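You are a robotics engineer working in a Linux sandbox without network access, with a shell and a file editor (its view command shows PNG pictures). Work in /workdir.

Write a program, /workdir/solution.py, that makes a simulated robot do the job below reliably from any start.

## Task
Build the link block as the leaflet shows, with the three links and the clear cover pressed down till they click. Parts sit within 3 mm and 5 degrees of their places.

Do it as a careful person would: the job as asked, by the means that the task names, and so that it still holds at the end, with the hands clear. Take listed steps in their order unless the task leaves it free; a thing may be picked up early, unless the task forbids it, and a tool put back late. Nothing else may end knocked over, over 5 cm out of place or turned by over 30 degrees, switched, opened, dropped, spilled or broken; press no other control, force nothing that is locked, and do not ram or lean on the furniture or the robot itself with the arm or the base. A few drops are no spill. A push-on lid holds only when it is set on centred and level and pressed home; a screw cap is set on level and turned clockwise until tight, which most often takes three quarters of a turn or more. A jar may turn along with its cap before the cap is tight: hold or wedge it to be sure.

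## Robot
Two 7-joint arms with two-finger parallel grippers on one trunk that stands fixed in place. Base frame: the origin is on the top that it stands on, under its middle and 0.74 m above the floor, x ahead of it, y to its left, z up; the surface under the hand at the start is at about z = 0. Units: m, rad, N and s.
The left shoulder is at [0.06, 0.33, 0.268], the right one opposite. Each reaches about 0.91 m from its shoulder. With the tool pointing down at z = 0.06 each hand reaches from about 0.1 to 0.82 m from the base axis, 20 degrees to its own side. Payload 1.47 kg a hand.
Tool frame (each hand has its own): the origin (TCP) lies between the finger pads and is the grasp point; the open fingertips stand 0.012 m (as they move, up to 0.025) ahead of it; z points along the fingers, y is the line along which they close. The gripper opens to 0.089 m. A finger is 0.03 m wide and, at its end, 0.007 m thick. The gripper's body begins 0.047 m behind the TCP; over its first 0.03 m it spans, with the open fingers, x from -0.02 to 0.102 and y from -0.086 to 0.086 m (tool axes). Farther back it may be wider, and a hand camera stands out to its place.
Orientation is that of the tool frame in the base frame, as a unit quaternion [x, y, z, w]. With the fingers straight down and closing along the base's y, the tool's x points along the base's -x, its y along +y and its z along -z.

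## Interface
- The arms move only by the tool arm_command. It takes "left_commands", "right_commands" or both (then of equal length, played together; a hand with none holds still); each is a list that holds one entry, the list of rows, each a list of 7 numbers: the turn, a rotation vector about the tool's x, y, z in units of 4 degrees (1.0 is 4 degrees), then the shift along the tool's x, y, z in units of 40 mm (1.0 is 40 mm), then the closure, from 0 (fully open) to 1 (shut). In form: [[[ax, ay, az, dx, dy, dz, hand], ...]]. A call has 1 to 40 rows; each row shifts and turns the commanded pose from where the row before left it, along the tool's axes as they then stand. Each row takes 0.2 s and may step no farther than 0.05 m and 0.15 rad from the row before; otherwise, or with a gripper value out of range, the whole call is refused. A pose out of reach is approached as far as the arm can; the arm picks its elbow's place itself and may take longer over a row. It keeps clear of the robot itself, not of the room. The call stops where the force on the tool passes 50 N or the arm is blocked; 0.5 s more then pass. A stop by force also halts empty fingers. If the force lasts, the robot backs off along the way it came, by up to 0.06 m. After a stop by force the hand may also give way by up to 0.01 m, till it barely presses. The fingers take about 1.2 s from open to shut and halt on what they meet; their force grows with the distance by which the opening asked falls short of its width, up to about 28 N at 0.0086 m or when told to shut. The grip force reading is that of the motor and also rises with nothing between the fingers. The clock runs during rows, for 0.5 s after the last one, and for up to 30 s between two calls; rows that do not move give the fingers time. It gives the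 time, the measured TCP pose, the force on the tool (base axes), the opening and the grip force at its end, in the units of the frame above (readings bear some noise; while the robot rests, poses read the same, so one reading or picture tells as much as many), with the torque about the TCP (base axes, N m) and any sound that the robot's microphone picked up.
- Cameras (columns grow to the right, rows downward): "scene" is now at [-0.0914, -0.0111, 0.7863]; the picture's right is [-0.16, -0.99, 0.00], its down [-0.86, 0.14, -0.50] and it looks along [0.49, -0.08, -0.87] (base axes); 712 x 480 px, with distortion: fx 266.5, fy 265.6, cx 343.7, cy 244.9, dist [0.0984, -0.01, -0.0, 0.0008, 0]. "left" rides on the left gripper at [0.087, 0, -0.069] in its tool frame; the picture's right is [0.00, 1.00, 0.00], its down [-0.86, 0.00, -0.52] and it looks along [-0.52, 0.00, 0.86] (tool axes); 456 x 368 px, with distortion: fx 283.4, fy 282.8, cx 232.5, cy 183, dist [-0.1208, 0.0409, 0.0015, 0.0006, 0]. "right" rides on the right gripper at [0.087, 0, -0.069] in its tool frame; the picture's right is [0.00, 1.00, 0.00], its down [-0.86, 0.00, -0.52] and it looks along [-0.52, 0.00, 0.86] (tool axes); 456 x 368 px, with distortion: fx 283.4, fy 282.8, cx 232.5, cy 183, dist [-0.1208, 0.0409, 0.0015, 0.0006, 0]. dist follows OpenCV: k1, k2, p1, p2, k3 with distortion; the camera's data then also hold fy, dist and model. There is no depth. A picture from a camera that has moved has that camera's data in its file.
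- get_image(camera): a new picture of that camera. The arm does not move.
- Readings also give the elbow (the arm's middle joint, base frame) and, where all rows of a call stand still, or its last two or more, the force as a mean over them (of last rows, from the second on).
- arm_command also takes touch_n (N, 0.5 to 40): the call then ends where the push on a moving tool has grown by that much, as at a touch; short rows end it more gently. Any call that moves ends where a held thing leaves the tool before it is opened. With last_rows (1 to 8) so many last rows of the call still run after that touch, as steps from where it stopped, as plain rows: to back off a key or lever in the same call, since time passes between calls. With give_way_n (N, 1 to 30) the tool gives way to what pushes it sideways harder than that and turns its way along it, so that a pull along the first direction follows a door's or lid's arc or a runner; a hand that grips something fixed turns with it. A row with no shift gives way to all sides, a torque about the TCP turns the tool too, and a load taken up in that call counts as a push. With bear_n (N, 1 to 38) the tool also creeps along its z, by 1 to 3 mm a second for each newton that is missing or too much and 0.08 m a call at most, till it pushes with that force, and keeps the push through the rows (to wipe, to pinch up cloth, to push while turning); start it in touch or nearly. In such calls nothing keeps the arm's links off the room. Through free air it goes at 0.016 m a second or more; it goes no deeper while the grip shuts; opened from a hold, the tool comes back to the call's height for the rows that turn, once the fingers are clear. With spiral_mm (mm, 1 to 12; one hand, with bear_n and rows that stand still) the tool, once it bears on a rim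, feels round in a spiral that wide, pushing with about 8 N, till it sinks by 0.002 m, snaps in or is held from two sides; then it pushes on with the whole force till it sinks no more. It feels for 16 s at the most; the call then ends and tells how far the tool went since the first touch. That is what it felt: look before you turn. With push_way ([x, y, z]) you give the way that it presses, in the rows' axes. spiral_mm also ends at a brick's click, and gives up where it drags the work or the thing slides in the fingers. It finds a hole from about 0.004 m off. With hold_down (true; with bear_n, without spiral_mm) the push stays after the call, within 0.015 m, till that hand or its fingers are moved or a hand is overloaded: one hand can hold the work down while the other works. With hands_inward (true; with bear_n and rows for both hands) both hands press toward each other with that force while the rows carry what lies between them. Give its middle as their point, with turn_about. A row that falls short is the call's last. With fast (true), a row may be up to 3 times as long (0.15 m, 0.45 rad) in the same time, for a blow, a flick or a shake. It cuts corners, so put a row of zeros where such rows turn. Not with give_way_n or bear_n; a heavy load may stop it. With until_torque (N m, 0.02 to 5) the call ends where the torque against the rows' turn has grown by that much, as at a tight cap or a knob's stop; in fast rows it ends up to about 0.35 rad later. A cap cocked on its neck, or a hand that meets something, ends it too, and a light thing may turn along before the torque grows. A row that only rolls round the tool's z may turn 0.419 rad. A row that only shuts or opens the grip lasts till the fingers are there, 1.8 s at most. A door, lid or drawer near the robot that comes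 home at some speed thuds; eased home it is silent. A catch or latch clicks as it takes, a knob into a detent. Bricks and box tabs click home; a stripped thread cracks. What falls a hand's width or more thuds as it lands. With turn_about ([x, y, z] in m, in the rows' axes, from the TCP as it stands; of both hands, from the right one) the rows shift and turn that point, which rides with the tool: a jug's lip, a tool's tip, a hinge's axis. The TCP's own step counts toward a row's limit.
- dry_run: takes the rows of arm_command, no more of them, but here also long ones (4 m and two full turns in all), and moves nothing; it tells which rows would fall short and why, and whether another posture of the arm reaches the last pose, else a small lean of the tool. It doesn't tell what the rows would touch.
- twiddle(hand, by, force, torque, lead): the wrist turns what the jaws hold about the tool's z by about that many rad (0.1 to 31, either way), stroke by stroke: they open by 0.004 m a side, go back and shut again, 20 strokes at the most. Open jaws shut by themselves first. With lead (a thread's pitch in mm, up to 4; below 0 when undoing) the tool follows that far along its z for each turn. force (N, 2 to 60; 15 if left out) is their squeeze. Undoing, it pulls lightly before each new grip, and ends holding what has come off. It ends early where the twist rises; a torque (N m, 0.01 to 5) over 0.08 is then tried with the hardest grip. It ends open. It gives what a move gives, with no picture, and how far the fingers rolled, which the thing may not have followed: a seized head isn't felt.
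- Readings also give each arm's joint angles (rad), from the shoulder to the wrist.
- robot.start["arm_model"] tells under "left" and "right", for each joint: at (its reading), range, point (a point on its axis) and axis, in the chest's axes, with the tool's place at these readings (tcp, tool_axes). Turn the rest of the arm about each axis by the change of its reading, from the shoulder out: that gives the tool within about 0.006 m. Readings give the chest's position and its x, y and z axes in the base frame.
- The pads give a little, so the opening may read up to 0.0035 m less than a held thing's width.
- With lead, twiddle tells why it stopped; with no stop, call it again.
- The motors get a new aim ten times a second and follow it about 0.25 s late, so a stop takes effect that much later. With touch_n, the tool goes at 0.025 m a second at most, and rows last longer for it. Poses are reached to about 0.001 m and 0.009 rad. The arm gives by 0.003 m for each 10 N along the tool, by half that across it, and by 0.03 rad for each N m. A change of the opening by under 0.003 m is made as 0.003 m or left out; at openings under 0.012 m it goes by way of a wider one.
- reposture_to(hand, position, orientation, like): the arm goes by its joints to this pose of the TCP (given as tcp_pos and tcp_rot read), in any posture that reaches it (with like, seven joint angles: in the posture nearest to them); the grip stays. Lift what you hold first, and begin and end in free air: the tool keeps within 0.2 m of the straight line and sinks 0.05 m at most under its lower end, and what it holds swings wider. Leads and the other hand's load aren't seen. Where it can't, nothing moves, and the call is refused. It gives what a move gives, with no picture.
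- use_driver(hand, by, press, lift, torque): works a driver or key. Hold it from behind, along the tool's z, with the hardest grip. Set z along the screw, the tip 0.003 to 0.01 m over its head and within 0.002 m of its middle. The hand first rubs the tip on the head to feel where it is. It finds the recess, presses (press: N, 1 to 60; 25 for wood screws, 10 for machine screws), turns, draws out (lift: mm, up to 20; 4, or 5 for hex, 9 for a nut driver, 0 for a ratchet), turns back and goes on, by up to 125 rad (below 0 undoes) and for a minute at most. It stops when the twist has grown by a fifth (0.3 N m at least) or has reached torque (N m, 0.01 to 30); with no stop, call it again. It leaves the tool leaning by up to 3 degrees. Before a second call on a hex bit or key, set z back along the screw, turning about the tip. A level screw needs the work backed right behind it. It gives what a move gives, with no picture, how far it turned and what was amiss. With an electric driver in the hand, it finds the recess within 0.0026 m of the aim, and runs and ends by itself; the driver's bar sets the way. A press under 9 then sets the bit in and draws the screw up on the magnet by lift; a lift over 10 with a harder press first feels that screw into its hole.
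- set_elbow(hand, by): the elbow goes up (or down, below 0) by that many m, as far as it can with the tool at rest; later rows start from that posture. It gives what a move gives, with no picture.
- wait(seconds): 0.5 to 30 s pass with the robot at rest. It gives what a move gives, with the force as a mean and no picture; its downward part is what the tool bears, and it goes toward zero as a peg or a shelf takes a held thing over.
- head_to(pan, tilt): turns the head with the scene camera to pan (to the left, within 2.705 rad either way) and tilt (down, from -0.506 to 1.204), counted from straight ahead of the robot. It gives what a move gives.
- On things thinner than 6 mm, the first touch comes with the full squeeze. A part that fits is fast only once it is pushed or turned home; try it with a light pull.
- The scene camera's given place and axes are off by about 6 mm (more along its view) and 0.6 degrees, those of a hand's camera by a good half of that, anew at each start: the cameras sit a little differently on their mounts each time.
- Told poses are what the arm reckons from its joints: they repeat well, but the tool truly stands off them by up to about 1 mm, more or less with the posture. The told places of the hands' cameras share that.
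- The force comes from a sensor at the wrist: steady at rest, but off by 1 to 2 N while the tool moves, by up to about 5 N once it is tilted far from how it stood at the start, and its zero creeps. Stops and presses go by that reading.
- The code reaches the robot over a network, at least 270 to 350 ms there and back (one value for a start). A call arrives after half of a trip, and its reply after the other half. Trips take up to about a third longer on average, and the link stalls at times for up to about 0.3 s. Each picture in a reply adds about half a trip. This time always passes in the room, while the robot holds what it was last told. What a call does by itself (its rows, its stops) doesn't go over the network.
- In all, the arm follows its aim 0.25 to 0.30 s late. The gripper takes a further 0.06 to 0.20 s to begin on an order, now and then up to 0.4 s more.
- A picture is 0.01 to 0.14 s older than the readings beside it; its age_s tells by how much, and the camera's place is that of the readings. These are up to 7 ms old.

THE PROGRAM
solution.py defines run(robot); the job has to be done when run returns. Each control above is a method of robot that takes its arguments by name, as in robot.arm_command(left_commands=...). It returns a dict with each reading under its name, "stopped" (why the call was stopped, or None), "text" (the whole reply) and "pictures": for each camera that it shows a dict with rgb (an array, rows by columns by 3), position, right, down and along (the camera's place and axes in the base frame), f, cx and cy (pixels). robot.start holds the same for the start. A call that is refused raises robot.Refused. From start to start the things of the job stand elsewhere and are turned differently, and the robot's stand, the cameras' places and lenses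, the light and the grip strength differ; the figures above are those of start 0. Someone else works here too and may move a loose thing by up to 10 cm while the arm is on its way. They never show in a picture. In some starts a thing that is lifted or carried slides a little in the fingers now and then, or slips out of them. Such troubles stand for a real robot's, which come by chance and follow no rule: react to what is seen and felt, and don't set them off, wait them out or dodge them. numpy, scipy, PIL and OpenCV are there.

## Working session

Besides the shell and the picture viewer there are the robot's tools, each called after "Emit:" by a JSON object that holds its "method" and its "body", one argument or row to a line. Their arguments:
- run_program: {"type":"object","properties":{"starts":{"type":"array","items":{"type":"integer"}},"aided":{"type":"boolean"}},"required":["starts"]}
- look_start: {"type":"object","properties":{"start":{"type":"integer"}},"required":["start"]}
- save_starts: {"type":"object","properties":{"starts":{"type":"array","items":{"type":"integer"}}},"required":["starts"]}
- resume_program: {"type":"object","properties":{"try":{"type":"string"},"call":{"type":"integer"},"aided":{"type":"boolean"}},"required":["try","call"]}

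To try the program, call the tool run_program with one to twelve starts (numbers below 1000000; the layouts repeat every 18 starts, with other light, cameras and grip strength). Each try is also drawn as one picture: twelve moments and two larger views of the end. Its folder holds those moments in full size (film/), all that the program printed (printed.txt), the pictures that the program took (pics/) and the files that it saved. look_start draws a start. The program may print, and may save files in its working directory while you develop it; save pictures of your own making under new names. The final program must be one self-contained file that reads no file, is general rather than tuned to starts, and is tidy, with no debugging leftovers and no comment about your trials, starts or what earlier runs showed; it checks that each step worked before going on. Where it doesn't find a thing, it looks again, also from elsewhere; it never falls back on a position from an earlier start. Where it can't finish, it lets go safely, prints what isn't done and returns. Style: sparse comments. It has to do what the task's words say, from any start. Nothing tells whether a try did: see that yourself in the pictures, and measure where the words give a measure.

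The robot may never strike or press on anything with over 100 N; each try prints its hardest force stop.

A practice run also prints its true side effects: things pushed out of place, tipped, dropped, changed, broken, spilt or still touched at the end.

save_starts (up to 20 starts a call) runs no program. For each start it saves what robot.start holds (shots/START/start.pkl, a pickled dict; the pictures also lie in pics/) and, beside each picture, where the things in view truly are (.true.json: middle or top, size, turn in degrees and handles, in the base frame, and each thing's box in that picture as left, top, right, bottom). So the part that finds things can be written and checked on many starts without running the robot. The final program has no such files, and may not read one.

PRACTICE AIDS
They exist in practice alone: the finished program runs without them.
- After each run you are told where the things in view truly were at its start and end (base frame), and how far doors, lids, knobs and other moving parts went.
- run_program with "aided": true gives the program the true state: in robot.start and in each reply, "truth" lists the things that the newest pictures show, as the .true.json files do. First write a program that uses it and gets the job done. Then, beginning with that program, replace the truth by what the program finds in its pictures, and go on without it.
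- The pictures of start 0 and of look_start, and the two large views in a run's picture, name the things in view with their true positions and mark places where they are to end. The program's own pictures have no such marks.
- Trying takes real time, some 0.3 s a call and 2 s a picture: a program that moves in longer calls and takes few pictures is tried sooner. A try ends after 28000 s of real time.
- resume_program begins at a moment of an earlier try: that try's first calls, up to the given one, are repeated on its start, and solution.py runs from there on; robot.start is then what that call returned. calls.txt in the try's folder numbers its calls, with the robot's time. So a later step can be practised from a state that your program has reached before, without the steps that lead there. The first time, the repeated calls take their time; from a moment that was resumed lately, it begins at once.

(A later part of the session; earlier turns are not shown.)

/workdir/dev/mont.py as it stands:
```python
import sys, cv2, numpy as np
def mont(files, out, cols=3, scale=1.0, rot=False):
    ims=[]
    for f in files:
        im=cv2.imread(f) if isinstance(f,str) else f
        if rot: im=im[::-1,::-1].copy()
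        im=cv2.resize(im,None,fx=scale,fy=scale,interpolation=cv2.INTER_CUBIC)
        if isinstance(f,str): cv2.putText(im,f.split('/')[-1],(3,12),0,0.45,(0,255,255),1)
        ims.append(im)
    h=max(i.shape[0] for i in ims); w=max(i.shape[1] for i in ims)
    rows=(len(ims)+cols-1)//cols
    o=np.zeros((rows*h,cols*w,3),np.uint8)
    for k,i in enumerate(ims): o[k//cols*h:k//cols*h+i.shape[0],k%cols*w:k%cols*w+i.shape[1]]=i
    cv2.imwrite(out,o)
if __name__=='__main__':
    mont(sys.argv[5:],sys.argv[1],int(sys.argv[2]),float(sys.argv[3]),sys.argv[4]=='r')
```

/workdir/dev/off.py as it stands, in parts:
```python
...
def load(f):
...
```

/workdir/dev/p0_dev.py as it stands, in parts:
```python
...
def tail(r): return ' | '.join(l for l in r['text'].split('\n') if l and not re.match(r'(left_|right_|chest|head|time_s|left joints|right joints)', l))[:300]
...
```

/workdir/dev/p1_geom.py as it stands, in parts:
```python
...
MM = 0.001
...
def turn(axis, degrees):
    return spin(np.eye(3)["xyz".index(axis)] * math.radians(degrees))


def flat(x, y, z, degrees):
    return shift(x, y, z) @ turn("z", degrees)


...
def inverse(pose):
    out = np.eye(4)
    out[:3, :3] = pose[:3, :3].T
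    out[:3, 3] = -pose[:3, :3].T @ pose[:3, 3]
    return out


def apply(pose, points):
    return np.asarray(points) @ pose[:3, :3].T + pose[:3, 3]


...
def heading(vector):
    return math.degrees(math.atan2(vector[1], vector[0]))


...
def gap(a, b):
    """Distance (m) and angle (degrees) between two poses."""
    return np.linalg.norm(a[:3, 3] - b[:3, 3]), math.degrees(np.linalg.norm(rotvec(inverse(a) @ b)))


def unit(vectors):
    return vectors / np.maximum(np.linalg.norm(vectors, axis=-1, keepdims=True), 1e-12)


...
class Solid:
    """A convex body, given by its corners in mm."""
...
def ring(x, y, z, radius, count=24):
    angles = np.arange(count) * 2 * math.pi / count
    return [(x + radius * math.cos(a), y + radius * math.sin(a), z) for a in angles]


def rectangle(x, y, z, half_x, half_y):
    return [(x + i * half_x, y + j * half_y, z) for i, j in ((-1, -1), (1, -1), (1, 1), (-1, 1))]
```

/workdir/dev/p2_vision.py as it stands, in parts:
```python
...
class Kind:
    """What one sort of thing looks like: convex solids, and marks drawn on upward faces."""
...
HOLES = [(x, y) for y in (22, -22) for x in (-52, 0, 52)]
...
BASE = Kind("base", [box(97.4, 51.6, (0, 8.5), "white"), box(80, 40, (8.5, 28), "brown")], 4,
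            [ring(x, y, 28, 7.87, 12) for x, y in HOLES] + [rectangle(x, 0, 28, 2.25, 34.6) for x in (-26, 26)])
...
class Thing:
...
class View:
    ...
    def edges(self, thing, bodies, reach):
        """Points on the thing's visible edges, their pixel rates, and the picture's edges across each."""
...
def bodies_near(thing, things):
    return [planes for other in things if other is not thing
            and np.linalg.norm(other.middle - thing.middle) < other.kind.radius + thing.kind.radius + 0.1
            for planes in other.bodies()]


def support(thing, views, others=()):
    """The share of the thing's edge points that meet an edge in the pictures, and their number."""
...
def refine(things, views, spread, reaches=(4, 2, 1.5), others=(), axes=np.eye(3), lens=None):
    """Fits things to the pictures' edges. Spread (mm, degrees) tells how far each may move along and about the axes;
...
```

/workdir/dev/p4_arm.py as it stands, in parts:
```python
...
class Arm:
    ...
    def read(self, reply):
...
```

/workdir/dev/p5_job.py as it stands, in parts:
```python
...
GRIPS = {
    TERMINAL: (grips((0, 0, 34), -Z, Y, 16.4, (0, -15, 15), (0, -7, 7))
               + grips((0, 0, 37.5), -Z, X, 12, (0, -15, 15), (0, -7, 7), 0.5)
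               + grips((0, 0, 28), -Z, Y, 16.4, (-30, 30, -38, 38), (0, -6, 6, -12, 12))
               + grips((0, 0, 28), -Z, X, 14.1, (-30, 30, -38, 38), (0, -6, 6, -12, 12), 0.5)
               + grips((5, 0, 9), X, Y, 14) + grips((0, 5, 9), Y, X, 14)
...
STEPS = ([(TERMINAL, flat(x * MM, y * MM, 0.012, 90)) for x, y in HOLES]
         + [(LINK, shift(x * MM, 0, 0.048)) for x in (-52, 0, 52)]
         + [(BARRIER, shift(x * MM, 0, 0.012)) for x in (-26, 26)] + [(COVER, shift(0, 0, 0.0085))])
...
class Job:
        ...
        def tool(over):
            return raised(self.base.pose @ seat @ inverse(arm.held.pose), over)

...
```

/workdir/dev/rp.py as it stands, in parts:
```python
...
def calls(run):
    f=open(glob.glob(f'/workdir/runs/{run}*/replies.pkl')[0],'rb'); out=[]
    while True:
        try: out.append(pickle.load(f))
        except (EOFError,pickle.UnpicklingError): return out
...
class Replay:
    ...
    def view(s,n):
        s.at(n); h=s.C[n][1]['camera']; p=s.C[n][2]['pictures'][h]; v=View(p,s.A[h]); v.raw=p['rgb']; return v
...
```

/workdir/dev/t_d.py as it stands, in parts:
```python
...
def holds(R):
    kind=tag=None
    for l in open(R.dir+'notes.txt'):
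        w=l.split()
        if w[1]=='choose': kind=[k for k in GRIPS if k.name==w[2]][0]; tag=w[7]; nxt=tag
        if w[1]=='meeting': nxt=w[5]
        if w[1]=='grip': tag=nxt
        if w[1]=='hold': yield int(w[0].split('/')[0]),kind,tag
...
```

```bash
cd /workdir; grep -v REFUSED runs/014_start48/notes.txt | cut -c1-200 | head -70; grep -h REFUSED runs/014_start*/notes.txt | cut -d' ' -f2- | sort | uniq -c | sort -rn | head -12
```

```text
24/58 large [('leaflet', 0.82), ('board', 0.87), ('board', 0.73), ('base', 0.7)]
30/74 calibrated right [-1.2  2.8  7.2] [0.16, 0.02, 0.12] 3 (np.float64(0.7767639295332195), 1304)
37/91 calibrated left [-1.4  2.3  2.9] [0.12, 0.02, -0.3] 3 (np.float64(0.787190375631118), 1323)
37/91 label 2.39
37/91 survey [('t', np.float64(1.62), [318.0, 341.0, 25.0], 0), ('t', np.float64(1.58), [267.0, 275.0, 29.0], 0), ('t', np.float64(1.56), [172.0, 194.0, 25.0], 0), ('t', np.float64(1.55), [213.0, 275.
37/91 choose terminal left cost 0.18 grip T16+ [389. 216.  25.]
40/122   part (0.4 -0.5 0.0|0.0 0.0 -1.1) 1.54
43/128   grip w 16.3 (-0.6 0.0 0.5|0.1 0.0 0.0) [ 0.3 -0.2  0.4]
45/129   hold (-0.4 0.0 -0.1|-0.0 -0.1 0.0) [  0.5 118. ] 1.07
47/133   hold (-0.3 0.0 -0.4|-0.0 -0.0 0.0) [  0.6 118. ] 1.27
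47/133   base (0.3 -0.8 0.0|0.0 0.0 0.1) [  0.8 419. ]
49/136   above False (0.2 -0.9 -0.6|-0.1 -0.1 0.2)
50/138   touch -0.2 (0.3 -0.7 -0.2|-0.2 0.1 -0.3) [-0.9  2.   6.7]
54/142   base (0.2 -0.2 0.0|0.0 0.0 -0.0) [  0.8 429. ]
54/142   seated (0.0 0.0 -0.0|0.0 0.0 0.1) 1.44 False
54/142 choose terminal left cost 0.50 grip T16- [318. 341.  25.]
57/151   part (0.2 -0.6 0.0|0.0 0.0 -0.4) 1.51
60/157   grip w 16.0 (0.2 -0.2 -0.1|0.1 -0.1 0.1) [-0.1 -0.3  0.6]
62/158   hold (-0.4 0.0 -0.3|0.0 0.4 -0.0) [  0.4 117. ] 1.12
64/165   hold (-0.4 -0.0 -0.2|0.0 0.1 0.0) [  0.5 117. ] 1.16
64/165   base (-0.3 0.0 0.0|0.0 0.0 0.0) [  0.8 412. ]
66/170   above False (-0.3 0.3 0.3|-0.1 0.0 -0.3)
67/172   touch -0.2 (0.2 -0.1 -0.2|-0.0 0.2 -0.3) [-1.3  0.6  0.8]
70/174   base (-0.1 -0.1 0.0|0.0 0.0 -0.0) [  0.8 418. ]
70/174   seated (0.0 0.0 0.1|0.0 0.0 -0.0) 1.44 False
70/174 choose terminal left cost 0.74 grip T16-/-15 [267. 275.  29.]
73/184   part (-0.0 -0.6 0.0|0.0 0.0 1.3) 1.56
76/190   grip w 16.0 (0.1 0.5 -0.1|-0.3 -0.2 0.0) [ 0.5 -0.1  0.4]
78/191   hold (-0.1 0.0 -0.3|-0.0 0.2 -0.0) [  0.5 120. ] 1.22
80/194   hold (-0.5 0.0 -0.6|-0.0 0.3 -0.0) [  0.3 119. ] 1.09
80/194   base (0.2 -0.1 0.0|0.0 0.0 0.1) [  0.8 290. ]
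82/198   above False (0.6 0.3 0.4|0.1 0.1 0.1)
83/200   touch -0.4 (-0.5 -0.8 -0.4|0.1 -0.2 -0.1) [-1.9  0.6  6.8]
87/204   base (-0.1 -0.1 0.0|0.0 0.0 -0.0) [  0.8 273. ]
87/204   seated (0.0 0.0 0.2|0.0 0.0 0.6) 1.34 False
87/204 choose terminal left cost 1.57 grip T16+/30 [213. 275.  29.]
90/211   part (-0.2 -0.6 0.0|0.0 0.0 -4.2) 1.63
93/216   grip w 16.3 (-0.1 0.3 -0.7|-0.1 0.4 -0.2) [-0.1  0.3  0.5]
95/218   hold (-0.3 0.0 0.2|0.0 0.4 -0.0) [  0.6 100. ] 1.36
97/223   hold (0.3 -0.0 0.3|0.0 0.1 -0.0) [ 0.7 98. ] 1.45
97/223   base (-0.6 0.7 0.0|0.0 0.0 -0.1) [  0.9 218. ]
99/227   above False (-1.6 -0.4 -0.3|-0.2 0.2 -0.1)
100/228   touch 12.5 (-0.6 -0.5 12.5|-0.0 -0.3 -0.1) [-0.3 -0.2 -0.9]
101/247   spiral -1.4 (-2.2 0.4 -1.4|-0.2 0.1 -0.8) the left tool went since the first touch: [-0.0017, 0.0009, -0.0006]
105/251   base (-1.7 0.3 0.0|0.0 0.0 -1.0) [  0.8 215. ]
105/251   seated (0.0 0.0 -0.8|0.0 0.0 -0.4) 1.56 False
105/251 choose terminal left cost 1.55 grip T16-/15 [172. 194.  25.]
108/258   part (-0.4 -0.9 0.0|0.0 0.0 0.3) 1.61
111/263   grip w 16.0 (-0.6 0.1 -0.7|0.2 0.0 -0.1) [-0.1 -0.5  0.5]
113/264   hold (0.3 -0.0 -0.1|0.0 0.6 -0.0) [  0.4 112. ] 1.17
115/272   hold (-0.5 0.0 -0.7|0.0 0.7 -0.0) [  0.4 112. ] 1.14
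115/272   base (0.9 0.1 0.0|0.0 0.0 0.0) [  0.9 333. ]
117/276   above False (0.2 0.0 -0.4|-0.1 0.0 0.0)
118/277   touch 12.5 (-0.4 0.4 12.5|-0.1 0.0 0.0) [-0.1  0.1 -0.4]
119/281   spiral -0.4 (-0.7 0.2 -0.4|-0.2 -0.0 0.0) the left tool went since the first touch: [-0.0003, 0.0005, -0.0136] | stopped in row 1 (left hand): it sank and bears again, or is held from two si
122/284   base (-0.1 0.2 0.0|0.0 0.0 0.0) [  0.9 319. ]
122/284   seated (0.0 0.0 0.1|0.0 0.0 0.1) 1.56 False
122/284 choose terminal left cost 1.60 grip T16+ [166. 234.  25.]
129/297   part (0.9 -0.8 0.0|0.0 0.0 -1.5) 1.53
132/302   grip w 16.3 (0.3 -0.6 0.3|0.0 0.0 0.4) [ 0.2 -0.1  0.3]
134/304   hold (0.2 -0.0 -0.2|0.0 0.1 -0.0) [  0.4 119. ] 1.17
143/311 TROUBLE the left hand finds no clear way
162/338 large [('leaflet', 0.82), ('board', 0.75), ('board', 0.57), ('base', 0.71)]
162/338 survey [('l', np.float64(1.33), [335.0, 124.0, 26.0], 3), ('l', np.float64(1.14), [335.0, 202.0, 22.0], 0), ('l', np.float64(1.05), [335.0, 276.0, 22.0], 0), ('b', np.float64(1.68), [255.0, -3
164/346 TROUBLE the left hand finds no clear way
184/373 large [('leaflet', 0.89), ('board', 0.8), ('board', 0.77), ('base', 0.75)]
184/373 survey [('l', np.float64(1.33), [335.0, 201.0, 22.0], 0), ('l', np.float64(1.29), [336.0, 126.0, 22.0], 0), ('l', np.float64(1.25), [335.0, 276.0, 22.0], 0), ('b', np.float64(1.64), [255.0, -3
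186/382 TROUBLE the left hand finds no clear way
206/413 large [('leaflet', 0.84), ('board', 0.74), ('board', 0.72), ('base', 0.72)]
206/413 survey [('l', np.float64(1.34), [336.0, 126.0, 22.0], 0), ('l', np.float64(1.25), [335.0, 201.0, 22.0], 0), ('l', np.float64(1.12), [334.0, 293.0, 25.0], 90), ('b', np.float64(1.67), [255.0, -
      6 REFUSED [0.05, -0.69, 0.3, 2.27, -2.96, -1.54, 1.85] [-0.27, -0.59, 0.08, 2.25, -1.51, -0.07, -0.22]
      5 REFUSED [0.05, -0.69, 0.3, 2.27, -2.95, -1.54, 1.84] [-0.27, -0.59, 0.08, 2.25, -1.51, -0.07, -0.22]
      4 REFUSED [0.05, -0.69, 0.3, 2.27, -2.95, -1.54, 1.85] [-0.27, -0.59, 0.08, 2.25, -1.51, -0.07, -0.22]
      3 REFUSED [0.05, -0.69, 0.3, 2.27, -2.96, -1.54, 1.85] [-0.32, -0.58, 0.11, 2.25, -1.5, -0.07, 2.12]
      3 REFUSED [0.05, -0.69, 0.3, 2.27, -2.96, -1.54, 1.85] [-0.32, -0.58, 0.11, 2.25, -1.5, -0.07, 0.55]
      3 REFUSED [0.05, -0.69, 0.3, 2.27, -2.95, -1.54, 1.84] [-0.32, -0.58, 0.11, 2.25, -1.49, -0.07, 2.12]
      3 REFUSED [0.05, -0.69, 0.3, 2.27, -2.95, -1.54, 1.84] [-0.32, -0.58, 0.11, 2.25, -1.49, -0.07, 0.55]
      2 REFUSED [0.05, -0.69, 0.3, 2.27, -2.96, -1.54, 1.85] [0.48, -0.26, 0.17, 2.09, -1.48, -0.24, 1.07]
      2 REFUSED [0.05, -0.69, 0.3, 2.27, -2.95, -1.54, 1.85] [-0.32, -0.58, 0.11, 2.25, -1.49, -0.07, 2.12]
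      2 REFUSED [0.05, -0.69, 0.3, 2.27, -2.95, -1.54, 1.85] [-0.32, -0.58, 0.11, 2.25, -1.49, -0.07, 0.55]
      2 REFUSED [0.05, -0.69, 0.3, 2.27, -2.95, -1.54, 1.84] [0.47, -0.26, 0.17, 2.09, -1.48, -0.24, 1.07]
      1 REFUSED [0.34, -0.08, 0.42, 2.13, -1.47, 0.18, -0.47] [-0.03, -0.67, 0.45, 2.72, -2.83, -1.07, 1.78]
```

```bash
cd /workdir; ls runs/014_start41; tail -22 runs/014_start41/log.txt | cut -c1-260; for s in 36 39; do echo; grep -A40 "choose cover" runs/014_start$s/notes.txt | cut -c1-150| tail -14; done
```

```text
calls.txt
film
film.png
log.txt
notes.txt
pics
printed.txt
replies.pkl
solution.py
349 arm_command {'right_commands': '1 rows sum [0.0, 0.0, 0.0, 0.0, 0.0, 0.0] c=0.51'} t=716.9 [ 366.9 -420.   200.1] q[0.14, -0.53, -0.39, 2.58, -0.23, 1.07, -0.08] w=42.8 F[-0.5  1.   0.7] 
350 arm_command {'right_commands': '23 rows sum [-0.07, -0.05, 44.99, 0.01, 0.28, 0.1] c=0.51'} t=722.5 [ 349.4 -422.1  195.9] q[-0.5, -0.56, 0.18, 2.64, 0.11, 1.06, 2.74] w=42.8 F[-0.7  1.2  0.4] 
351 get_image {'camera': 'right'}  
352 arm_command {'right_commands': '1 rows sum [0.05, -0.02, 0.02, 0.01, 0.01, 0.62] c=0.51'} t=724.4 [ 348.8 -421.7  171. ] q[-0.5, -0.52, 0.19, 2.68, 0.11, 0.98, 2.74] w=42.8 F[-0.9  0.8  0.3] 
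353 arm_command {'right_commands': '7 rows sum [-0.09, -0.03, 0.0, -0.01, -0.0, 0.87] c=0.51', 'touch_n': 7} t=726.7 [ 349.6 -421.6  135.6] q[-0.51, -0.44, 0.2, 2.74, 0.12, 0.85, 2.74] w=42.8 F[-0.6  0.9  0.5] 
354 arm_command {'right_commands': '1 rows sum [0.0, 0.0, 0.0, 0.0, 0.0, 0.0] c=1.00'} t=728.5 [ 349.7 -421.6  135.9] q[-0.5, -0.45, 0.2, 2.74, 0.12, 0.85, 2.74] w=27.2 F[-0.6  1.   0.5] 
355 arm_command {'right_commands': '1 rows sum [0.0, 0.0, 0.0, 0.01, 0.0, -1.12] c=1.00'} t=729.6 [ 349.2 -421.4  180.1] q[-0.51, -0.53, 0.19, 2.66, 0.12, 1.01, 2.74] w=27.2 F[-0.8  0.9 -1.7] 
356 get_image {'camera': 'right'}  
357 arm_command {'right_commands': '37 rows sum [0.0, 0.03, -70.06, -1.61, -1.04, -0.94] c=1.00'} t=738.6 [ 282.  -135.3  219.6] q[1.03, -0.64, -0.27, 2.61, -0.18, 1.15, -0.86] w=27.2 F[-0.7  0.8 -1.8] 
358 get_image {'camera': 'right'}  
359 arm_command {'right_commands': '1 rows sum [-0.0, 0.0, 0.07, 0.09, 0.06, 0.2] c=1.00'} t=740.5 [ 284.6 -131.4  211. ] q[1.04, -0.61, -0.27, 2.62, -0.18, 1.12, -0.85] w=27.2 F[-0.6  0.5 -1.7] 
360 arm_command {'right_commands': '13 rows sum [0.12, 0.05, -0.07, 0.01, -0.03, 1.55] c=1.00', 'touch_n': 6} t=744.0 [ 282.8 -131.7  149.4] q[1.03, -0.52, -0.3, 2.74, -0.19, 0.91, -0.86] w=27.2 F[-0.7  0.9 -1.5] 
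361 arm_command {'right_commands': '6 rows sum [-0.03, -0.0, -0.07, 0.0, 0.03, 0.7] c=1.00', 'touch_n': 10} t=746.3 [ 283.4 -131.8  131.6] q[1.03, -0.47, -0.32, 2.76, -0.18, 0.84, -0.88] w=27.2 F[-0.6 -0.3 -1.3] stopped in row 6 (right hand): the force on the 
362 arm_command {'right_commands': '6 rows sum [0.0, 0.0, 0.0, 0.0, 0.0, 0.0] c=1.00', 'bear_n': 22, 'push_way': [-0.0, 0.0, 1.0]} t=748.4 [ 284.4 -132.8  130.3] q[1.02, -0.47, -0.32, 2.76, -0.18, 0.84, -0.88] w=27.2 F[ -6.4 -12.3  20. ] 
363 arm_command {'right_commands': '6 rows sum [0.0, 0.0, 0.0, 0.0, 0.0, 0.0] c=1.00', 'bear_n': 26, 'push_way': [-0.0, 0.01, 1.0]} t=750.5 [ 284.5 -133.   130.2] q[1.02, -0.46, -0.32, 2.76, -0.18, 0.84, -0.89] w=27.2 F[ -8.5 -13.8  25.2] 
364 arm_command {'right_commands': '6 rows sum [0.0, 0.0, 0.0, 0.0, 0.0, 0.0] c=1.00', 'bear_n': 30, 'push_way': [-0.0, 0.01, 1.0]} t=752.9 [ 284.7 -133.2  130. ] q[1.02, -0.46, -0.32, 2.76, -0.18, 0.84, -0.89] w=27.2 F[ -9.  -15.   27.4] 
365 arm_command {'right_commands': '1 rows sum [0.0, 0.0, 0.0, 0.0, 0.0, 0.0] c=0.51'} t=755.1 [ 284.7 -133.2  130.1] q[1.02, -0.46, -0.32, 2.76, -0.18, 0.84, -0.89] w=43.6 F[-1.   0.4  0.7] 
366 arm_command {'right_commands': '2 rows sum [0.02, -0.02, 0.04, 0.0, -0.01, -1.25] c=0.51'} t=756.5 [ 283.5 -131.7  168.7] q[1.02, -0.55, -0.29, 2.7, -0.17, 0.98, -0.88] w=43.6 F[-0.6  0.6  0.6] 
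367 arm_command {'right_commands': '1 rows sum [0.11, -0.05, 0.0, -0.04, 0.02, -0.29] c=0.51'} t=757.7 [ 284.3 -132.3  179.8] q[1.02, -0.56, -0.28, 2.67, -0.17, 1.02, -0.88] w=43.6 F[-0.8  0.8  0.4] 
368 get_image {'camera': 'right'}  
369 arm_command {'right_commands': '11 rows sum [-0.16, -0.01, -0.0, -10.82, -1.54, -3.49] c=0.51'} t=761.5 [ 300.8 -568.6  321.3] q[0.65, -1.02, -0.86, 2.16, -0.71, 1.74, -1.79] w=43.6 F[-0.7  0.9  0.6] 
370 arm_command {'right_commands': '1 rows sum [0.02, -0.02, 0.04, -0.03, -0.03, 0.03] c=0.51'} t=762.6 [ 300.3 -569.8  320.2] q[0.64, -1.02, -0.86, 2.16, -0.71, 1.74, -1.79] w=43.6 F[-0.7  0.8  0.5] 

288/568   hold (0.7 -0.3 -0.3|-0.0 0.1 0.4) [  0.5 205. ] 1.33
289/572   touch 1.0
291/574 choose cover right cost 0.29 grip T27+ [ 365. -432.   70.]
298/586   part (1.0 -1.7 0.8|-0.2 -0.3 0.1) 1.24
301/593   part (0.2 0.1 -0.0|-0.0 -0.3 -0.1) 1.23
304/599   grip w 27.3 (-0.6 -0.1 -0.1|0.1 -0.3 0.1) [0.  0.3 0.9]
306/600   hold (0.1 1.6 -0.7|-1.8 0.2 0.0) [  0.6 233. ] 1.26
308/604   hold (-0.5 -1.0 0.1|1.1 -0.7 -0.8) [  0.4 232. ] 0.91
308/604   base (-0.1 0.0 0.0|0.0 0.0 0.0) [  0.9 213. ]
310/610   above False (-0.5 -0.2 -0.5|0.2 -0.2 0.2)
311/612   touch 2.0 (0.1 0.2 2.0|0.2 -0.2 0.2) [-0.6  0.4 -1.1]
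312/614   press 0.7 [-10.1  -3.5  19.7] snap
316/618   base (-0.0 -0.0 0.0|0.0 0.0 -0.0) [  0.6 168. ]
316/618   seated (0.0 0.0 1.0|0.0 0.0 0.2) 1.32 True

321/624   hold (-2.3 -0.3 2.5|0.1 -1.5 -0.4) [  0.3 247. ] 0.87
322/628   touch 2.9
324/630 choose cover right cost 0.54 grip T27+ [ 279. -369.   70.]
330/646   part (0.9 -0.6 1.6|-0.2 0.4 0.2) 1.23
333/652   part (0.0 -0.0 -0.1|-0.1 -0.1 -0.1) 1.2
336/658   grip w 27.3 (0.2 0.1 -0.4|0.2 0.2 0.0) [-0.2  0.2  0.8]
338/659   hold (-2.0 -1.0 -0.4|1.1 -1.4 -0.1) [  0.5 231. ] 1.21
340/663   hold (-0.3 -1.6 -0.5|1.8 -0.3 -0.1) [  0.7 234. ] 1.37
340/663   base (-0.2 -0.3 0.0|0.0 0.0 0.0) [  0.9 224. ]
342/667   above False (-0.1 0.6 0.2|-0.2 -0.0 0.2)
343/670   touch 1.9 (0.3 0.7 1.9|-0.2 -0.0 0.2) [-0.3  0.  -1.3]
344/672   press 0.7 [-7.8 -7.4 19.2] snap
348/676   base (-0.5 -1.1 0.0|0.0 0.0 0.0) [  0.6 180. ]
348/676   seated (0.0 0.0 2.5|0.0 0.0 0.0) 1.34 True
```

View /workdir/runs/014_start41/film.png

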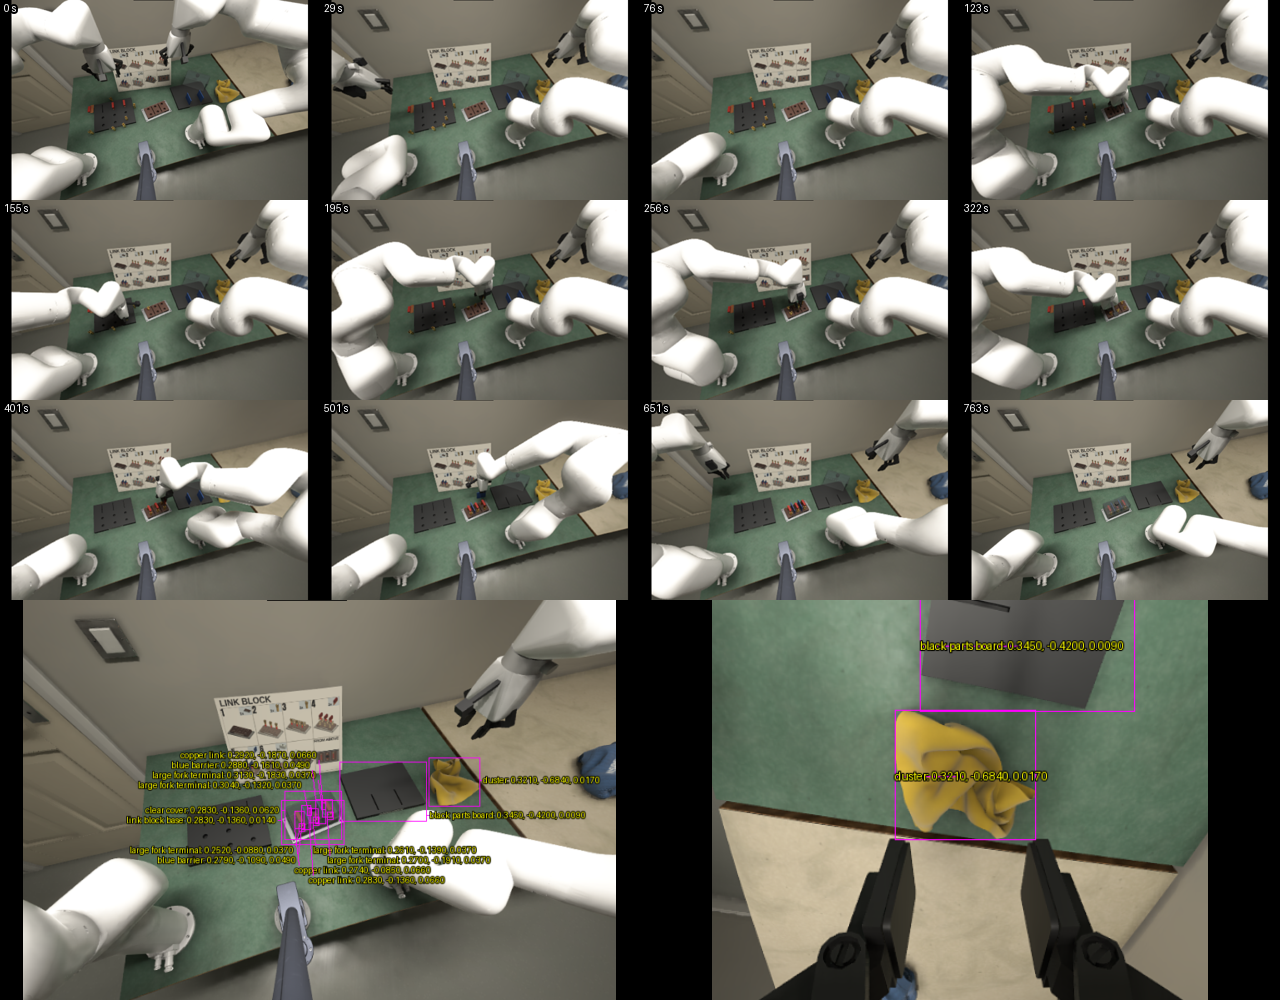

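```bash
cd /workdir; cat runs/014_start41/printed.txt | cut -c1-400 | tail -20; ls runs/014_start41/film; python dev/rp.py 014_start41 "[321,356,358,368]" 2 1.3
```

```text
barrier: the barrier is not where it was
The link block is built.
00_0s.png
01_29s.png
02_76s.png
03_123s.png
04_155s.png
05_195s.png
06_256s.png
07_322s.png
08_401s.png
09_501s.png
10_651s.png
11_763s.png
```

View /workdir/tmp/v.png

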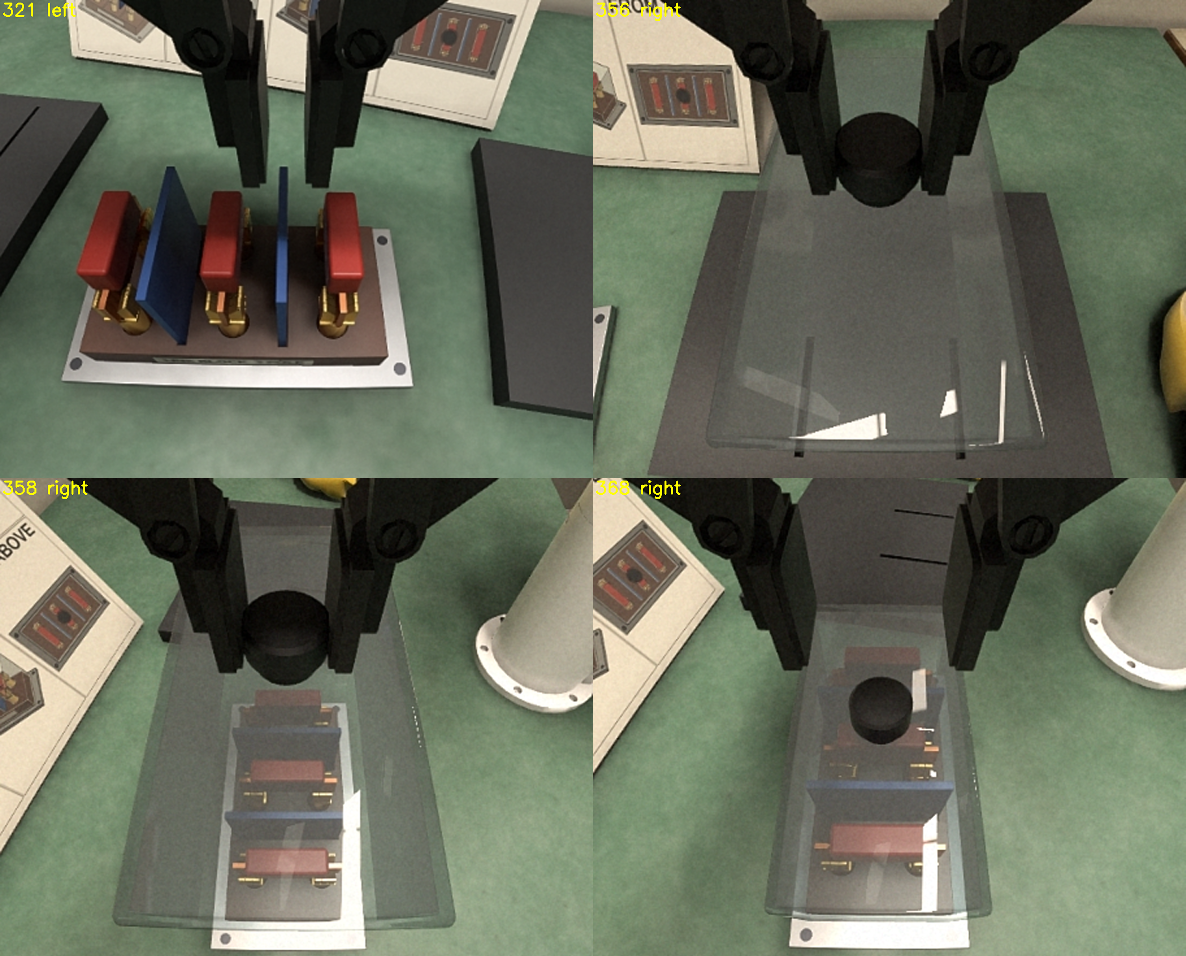

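```bash
cd /workdir; python - <<'E'
exec(open('/workdir/dev/rp.py').read().split("if __name__")[0])
C=calls('014_start41')
for n in range(359,368):
    r=C[n][2]; print(n, r.get('heard'), r['right_ft_force'], r['right_ft_torque'], r['right_gripper_width'], tail(r)[:200])
C=calls('014_start36')
for n in range(310,316):
    r=C[n][2]; print(n, r.get('heard'), r['right_tcp_pos'], r['right_ft_force'], r['right_ft_torque'], r['right_gripper_width'], tail(r)[:200])
E
```

```text
359 None [-0.6, 0.5, -1.7] [-0.1, -0.08, 0.0] 0.0272 
360 None [-0.7, 0.9, -1.5] [-0.16, -0.11, 0.0] 0.0272 
361 None [-0.6, -0.3, -1.3] [-0.18, -0.09, -0.03] 0.0272 stopped in row 6 (right hand): the force on the tool changed by as much as was asked; the commanded pose now lies on the row's line, as far along as the tool got
362 None [-6.4, -12.3, 20.0] [-0.31, 0.11, -0.02] 0.0272 
363 None [-8.5, -13.8, 25.2] [-0.33, 0.16, -0.02] 0.0272 
364 None [-9.0, -15.0, 27.4] [-0.35, 0.2, -0.01] 0.0272 
365 None [-1.0, 0.4, 0.7] [-0.08, -0.15, 0.0] 0.0436 
366 None [-0.6, 0.6, 0.6] [-0.11, -0.09, 0.0] 0.0436 
367 None [-0.8, 0.8, 0.4] [-0.13, -0.13, 0.0] 0.0436 
310 None [0.3027, -0.1447, 0.1489] [-0.1, 0.0, -1.4] [0.02, -0.01, 0.0] 0.0273 
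311 None [0.3033, -0.1443, 0.1279] [-0.6, 0.4, -1.1] [0.01, 0.0, -0.03] 0.0273 stopped in row 6 (right hand): the force on the tool changed by as much as was asked; the commanded pose now lies on the row's line, as far along as the tool got
312 snap [0.3032, -0.1439, 0.1266] [-10.1, -3.5, 19.7] [-0.07, 0.18, -0.09] 0.0273 heard: snap
313 None [0.3031, -0.1439, 0.1266] [-0.3, -0.1, 0.7] [0.05, -0.05, 0.0] 0.0432 
314 None [0.3025, -0.1448, 0.1679] [-0.3, -0.3, 0.5] [0.08, -0.05, -0.01] 0.0432 
315 None [0.3035, -0.1441, 0.1763] [-0.5, 0.0, 0.9] [0.01, -0.06, -0.01] 0.0432 
```

```bash
cd /workdir; cat > dev/t_e.py <<'E'
exec(open('/workdir/dev/t_d.py').read().split("if __name__=='__main__':\n  ds")[0])
def assembly(fitted):
    solids = [Solid(apply(seat, solid.corners) / MM, solid.colour) for kind, seat in fitted for solid in kind.solids]
    return Kind("base", BASE.solids + solids, 4,[ring(x, y, 28, 7.87, 12) for x, y in HOLES] + [rectangle(x, 0, 28, 2.25, 34.6) for x in (-26, 26)])
import fake_l
for run in sys.argv[1:]:
    R=Replay(run); s=int(run.split('start')[1])%18
    B=[t for t in fake_l.layout(s) if t['name']=='link block base'][0]
    pose=flat(*B['centre'][:2],0,B['yaw']); k=0; hold=None; H={n:(kd,tg) for n,kd,tg in holds(R)}
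    print(run,B['centre'],B['yaw'])
    for l in open(R.dir+'notes.txt'):
        w=l.split(); n=int(w[0].split('/')[0])
        if w[1]=='seated': k+=1
        if w[1]!='base': continue
        v=R.view(n); others=[]; kk=k
        if n in H:
            g=[g for g in GRIPS[H[n][0]] if g.tag==H[n][1]][0]; others=[Thing(H[n][0],v.tool@inverse(g.pose))]
        if k<6 and n not in H: continue
        out=[]
        for P in (pose,pose@turn('z',180))[:2 if 0<k<6 else 1]:
            t0=time.time(); a=Thing(assembly(STEPS[:kk]),P); refine([a],[v],(4,4,0,0,0,2),(7,4,2,1.5),others); out.append((support(a,[v],others),a.pose,P,time.time()-t0))
        sa,pa,pose,dt=max(out,key=lambda o:o[0][0])
        o2=others+[Thing(kd,pose@st) for kd,st in STEPS[:kk]]
        b=Thing(BASE,pose); refine([b],[v],(4,4,0,0,0,2),(7,4,2,1.5),o2)
        f=lambda P:'%5.1f %5.1f %5.1f'%(*((inverse(pose)@P)[:2,3]*1000),heading((inverse(pose)@P)[:3,0]))
        print(n,k,v.arm.name[0],'H' if n in H else ' ','base',f(b.pose),'%.2f'%support(b,[v],o2)[0],'| whole',f(pa),'%.2f %d'%sa,'%.1fs'%dt)
E
cat > dev/fake_l.py <<'E'
import pickle
def layout(s): return pickle.load(open('/workdir/dev/layouts.pkl','rb'))[s]
E
python dev/t_e.py 014_start41 014_start36
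```

```text
014_start41 [0.282, -0.136, 0.014] -80.0
48 0 l H base  -1.8   1.1   0.2 0.70 | whole  -1.8   1.1   0.2 0.70 426 0.0s
64 1 l H base  -1.6   0.4   0.1 0.70 | whole  -1.6   0.4   0.1 0.68 532 0.0s
81 2 l H base  -1.4   0.5   0.2 0.75 | whole  -1.3   0.5   0.2 0.70 578 0.0s
98 3 l H base  -1.5   0.3   0.1 0.83 | whole  -1.5   0.3   0.1 0.78 572 0.0s
116 4 l H base  -1.4   0.4   0.1 0.60 | whole  -1.3   0.5   0.1 0.58 637 0.1s
135 5 l H base  -1.5  -0.0   0.1 0.88 | whole  -1.4  -0.2   0.1 0.74 522 0.1s
153 6 l H base  -1.4   0.4   0.2 0.77 | whole  -1.5   0.4   0.1 0.70 764 0.1s
161 6 l   base  -1.7   0.3   0.1 0.76 | whole  -1.7   0.3   0.1 0.68 857 0.1s
171 7 l H base  -1.8   0.5   0.1 0.77 | whole  -1.8   0.4   0.1 0.70 822 0.1s
179 7 l   base  -1.7   0.3   0.1 0.75 | whole  -1.7   0.3   0.0 0.64 866 0.1s
201 8 r H base   0.1   2.3  -0.1 0.76 | whole   0.1   2.2  -0.1 0.66 807 0.1s
209 8 r   base   0.1   2.6   0.1 0.75 | whole   0.0   2.6   0.1 0.63 856 0.1s
219 9 r H base   0.0   2.5  -0.0 0.77 | whole   0.1   2.5  -0.0 0.69 801 0.1s
225 9 r   base  -0.1   2.4  -0.0 0.71 | whole  -0.0   2.4  -0.1 0.62 831 0.1s
235 10 r H base  -0.1   2.5  -0.1 0.82 | whole  -0.2   2.4  -0.1 0.68 846 0.1s
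243 10 r H base   0.0   2.6  -0.1 0.82 | whole  -0.1   2.5  -0.1 0.68 842 0.1s
248 10 r H base   0.1   2.5  -0.1 0.82 | whole   0.0   2.4  -0.1 0.68 839 0.1s
312 10 l H base  -1.1   0.1   0.2 0.78 | whole  -1.2   0.0   0.2 0.67 849 0.1s
321 10 l   base  -1.2   0.0   0.2 0.72 | whole  -1.3   0.0   0.2 0.64 860 0.1s
358 11 r H base  -4.9   2.5  -0.1 0.69 | whole  -0.2   2.5   0.0 0.55 780 0.1s
368 11 r   base  -0.1   2.4  -0.1 0.68 | whole  -0.1   2.4  -0.0 0.47 741 0.1s
014_start36 [0.303, -0.146, 0.014] -122.0
48 0 l H base  -0.6   0.7   0.5 0.81 | whole  -0.6   0.7   0.5 0.81 400 0.0s
66 1 l H base  -1.8  -1.7   1.8 0.72 | whole  -1.8  -1.7   1.7 0.69 502 0.0s
82 2 l H base  -2.0  -1.6   1.8 0.81 | whole  -2.0  -1.6   1.8 0.75 564 0.0s
99 3 l H base  -1.9  -1.8   1.7 0.77 | whole  -1.8  -1.7   1.7 0.73 625 0.0s
116 4 l H base  -1.9  -1.6   1.8 0.78 | whole  -1.8  -1.6   1.8 0.74 577 0.1s
145 5 r H base  -1.0  -1.1   1.8 0.82 | whole  -0.9  -1.0   1.8 0.71 774 0.1s
165 6 l H base  -1.8  -1.6   1.8 0.79 | whole  -1.8  -1.6   1.8 0.73 757 0.1s
173 6 l   base  -1.8  -1.8   1.8 0.78 | whole  -1.7  -1.8   1.8 0.70 855 0.1s
197 7 r H base  -1.0  -0.7   1.8 0.78 | whole  -1.0  -0.7   1.8 0.67 815 0.1s
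205 7 r   base  -0.8  -0.9   1.8 0.77 | whole  -0.8  -0.9   1.8 0.62 869 0.1s
229 8 r H base  -1.2  -1.1   1.8 0.77 | whole  -1.2  -1.1   1.8 0.63 805 0.1s
237 8 r   base  -1.0  -1.0   1.8 0.76 | whole  -1.1  -1.1   1.8 0.60 857 0.1s
249 9 r H base  -1.1  -0.2   1.8 0.77 | whole  -1.1  -0.3   1.8 0.67 809 0.1s
256 9 r   base  -1.1  -0.5   1.8 0.72 | whole  -1.1  -0.5   1.8 0.65 830 0.1s
266 10 r H base  -0.8   0.1   1.8 0.77 | whole  -0.8   0.0   1.8 0.67 866 0.1s
272 10 r   base  -0.9  -0.5   1.7 0.74 | whole  -0.9  -0.4   1.7 0.67 862 0.1s
308 11 r H base  -0.8  -0.6   1.7 0.88 | whole  -0.7  -0.5   1.7 0.56 769 0.1s
316 11 r   base  -0.8  -0.6   1.7 0.61 | whole  -1.0  -0.6   1.7 0.42 709 0.1s
```

```bash
cd /workdir; cat > dev/t_f.py <<'E'
exec(open('/workdir/dev/t_e.py').read().split("for run in sys.argv")[0])
rng=np.random.default_rng(0)
for run in sys.argv[1:]:
    R=Replay(run); s=int(run.split('start')[1])%18
    B=[t for t in fake_l.layout(s) if t['name']=='link block base'][0]
    pose=flat(*B['centre'][:2],0,B['yaw']); k=0; H={n:(kd,tg) for n,kd,tg in holds(R)}
    for l in open(R.dir+'notes.txt'):
        w=l.split(); n=int(w[0].split('/')[0])
        if w[1]=='seated': k+=1
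        if w[1]!='base' or n not in H: continue
        v=R.view(n); g=[g for g in GRIPS[H[n][0]] if g.tag==H[n][1]][0]; others=[Thing(H[n][0],v.tool@inverse(g.pose))]
        K=assembly(STEPS[:k]); out=[]
        for P in (pose,pose@turn('z',180))[:2 if 0<k<6 else 1]:
            a=Thing(K,P); refine([a],[v],(4,4,0,0,0,2),(7,4,2,1.5),others); out.append((support(a,[v],others)[0],a.pose))
        sa,pose=max(out,key=lambda o:o[0])
        if k not in (0,3,6,9,11): continue
        W=[];ok=[]
        for i in range(50):
            d=rng.uniform(3,60); an=rng.uniform(0,6.28) if i%2 else rng.choice([0,1.57,3.14,4.71])
            a=Thing(K,pose@flat(d*MM*np.cos(an),d*MM*np.sin(an),0,rng.normal()*(i%3==0)*5)); refine([a],[v],(4,4,0,0,0,2),(7,4,2,1.5),others)
            (W if gap(a.pose,pose)[0]>0.001 else ok).append((round(support(a,[v],others)[0],2),*((inverse(pose)@a.pose)[:2,3]*1000).round().astype(int).tolist(),round(d)))
        print(n,k,'%.2f'%sa,'wrong',[(float(a),b,c) for a,b,c,d in sorted(W)[::-1][:5]],'recovered up to',max([o[3] for o in ok],default=0))
E
python dev/t_f.py 014_start41 014_start39
```

```text
48 0 0.70 wrong [(0.6, 52, 0), (0.6, 52, 0), (0.59, 52, 0), (0.44, 5, 0), (0.43, 21, 0)] recovered up to 4
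98 3 0.78 wrong [(0.47, -52, 0), (0.47, -52, 0), (0.45, -4, 0), (0.38, -13, 0), (0.38, -16, 0)] recovered up to 8
153 6 0.70 wrong [(0.59, 52, 0), (0.59, 52, 0), (0.45, -52, 0), (0.39, 5, 0), (0.38, -4, 0)] recovered up to 4
219 9 0.69 wrong [(0.45, 52, 0), (0.45, 52, 0), (0.41, 0, 15), (0.41, 0, -11), (0.4, 0, -13)] recovered up to 7
358 11 0.55 wrong [(0.5, -52, 0), (0.5, -52, 0), (0.47, 52, 0), (0.37, -6, 0), (0.35, 46, 0)] recovered up to 8
48 0 0.75 wrong [(0.58, 52, 0), (0.58, 52, 0), (0.58, 52, 0), (0.43, -52, 0), (0.43, -52, 0)] recovered up to 10
101 3 0.74 wrong [(0.53, 52, 0), (0.43, -52, 0), (0.43, -52, 0), (0.43, -52, 0), (0.42, -4, 0)] recovered up to 8
154 6 0.69 wrong [(0.58, 52, 0), (0.41, -52, 0), (0.41, -52, 0), (0.37, 51, 0), (0.33, 15, 0)] recovered up to 7
238 9 0.67 wrong [(0.43, 0, 7), (0.4, 0, -11), (0.4, 0, -11), (0.4, -52, 0), (0.4, -52, 0)] recovered up to 8
340 11 0.60 wrong [(0.49, 52, 0), (0.49, 52, 0), (0.49, 52, 0), (0.38, 0, -8), (0.38, 0, -8)] recovered up to 9
```

```bash
cd /workdir; cat > /tmp/ins.py <<'E'
def support2(thing, views, others=()):
    bodies = bodies_near(thing, others)
    found = [view.edges(thing, bodies, 2) for view in views]
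    hits = np.concatenate([(strength * np.exp(-0.5 * (offsets / 0.8) ** 2)).max(1, initial=0) for *_, offsets, strength in found])
    w = (np.vstack([unit(f[1]) for f in found]) @ thing.pose[:3, :2]) ** 2
    return (hits @ w / (w.sum(0) + 1)).min(), len(hits)
support=support2
E
sed 's/^rng=/exec(open("\/tmp\/ins.py").read())\nrng=/' dev/t_f.py > dev/t_g.py; python dev/t_g.py 014_start41 014_start39
```

```text
48 0 0.68 wrong [(0.48, 52, 0), (0.48, 52, 0), (0.48, 52, 0), (0.39, -52, 0), (0.36, 0, -12)] recovered up to 4
98 3 0.78 wrong [(0.43, -52, 0), (0.43, -52, 0), (0.32, 0, 19), (0.27, -56, 0), (0.26, 0, 19)] recovered up to 8
153 6 0.69 wrong [(0.53, 52, 0), (0.53, 52, 0), (0.42, -52, 0), (0.3, 0, 43), (0.3, 0, 43)] recovered up to 4
219 9 0.67 wrong [(0.45, 52, 0), (0.45, 52, 0), (0.33, 0, 15), (0.31, 0, -11), (0.3, 0, -13)] recovered up to 7
358 11 0.51 wrong [(0.45, -52, 0), (0.45, -52, 0), (0.4, 52, 0), (0.31, 0, -8), (0.3, 46, 0)] recovered up to 8
48 0 0.67 wrong [(0.49, 52, 0), (0.49, 52, 0), (0.48, 52, 0), (0.42, -52, 0), (0.42, -52, 0)] recovered up to 10
101 3 0.69 wrong [(0.53, 52, 0), (0.41, -52, 0), (0.4, -52, 0), (0.4, -52, 0), (0.32, 0, 15)] recovered up to 8
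154 6 0.65 wrong [(0.55, 52, 0), (0.4, -52, 0), (0.4, -52, 0), (0.25, 0, -16), (0.25, 0, -16)] recovered up to 7
238 9 0.62 wrong [(0.39, -52, 0), (0.39, -52, 0), (0.39, -52, 0), (0.39, -52, 0), (0.39, -52, 0)] recovered up to 8
340 11 0.53 wrong [(0.41, 52, 0), (0.41, 52, 0), (0.41, 52, 0), (0.36, 0, -8), (0.36, 0, -8)] recovered up to 9
```

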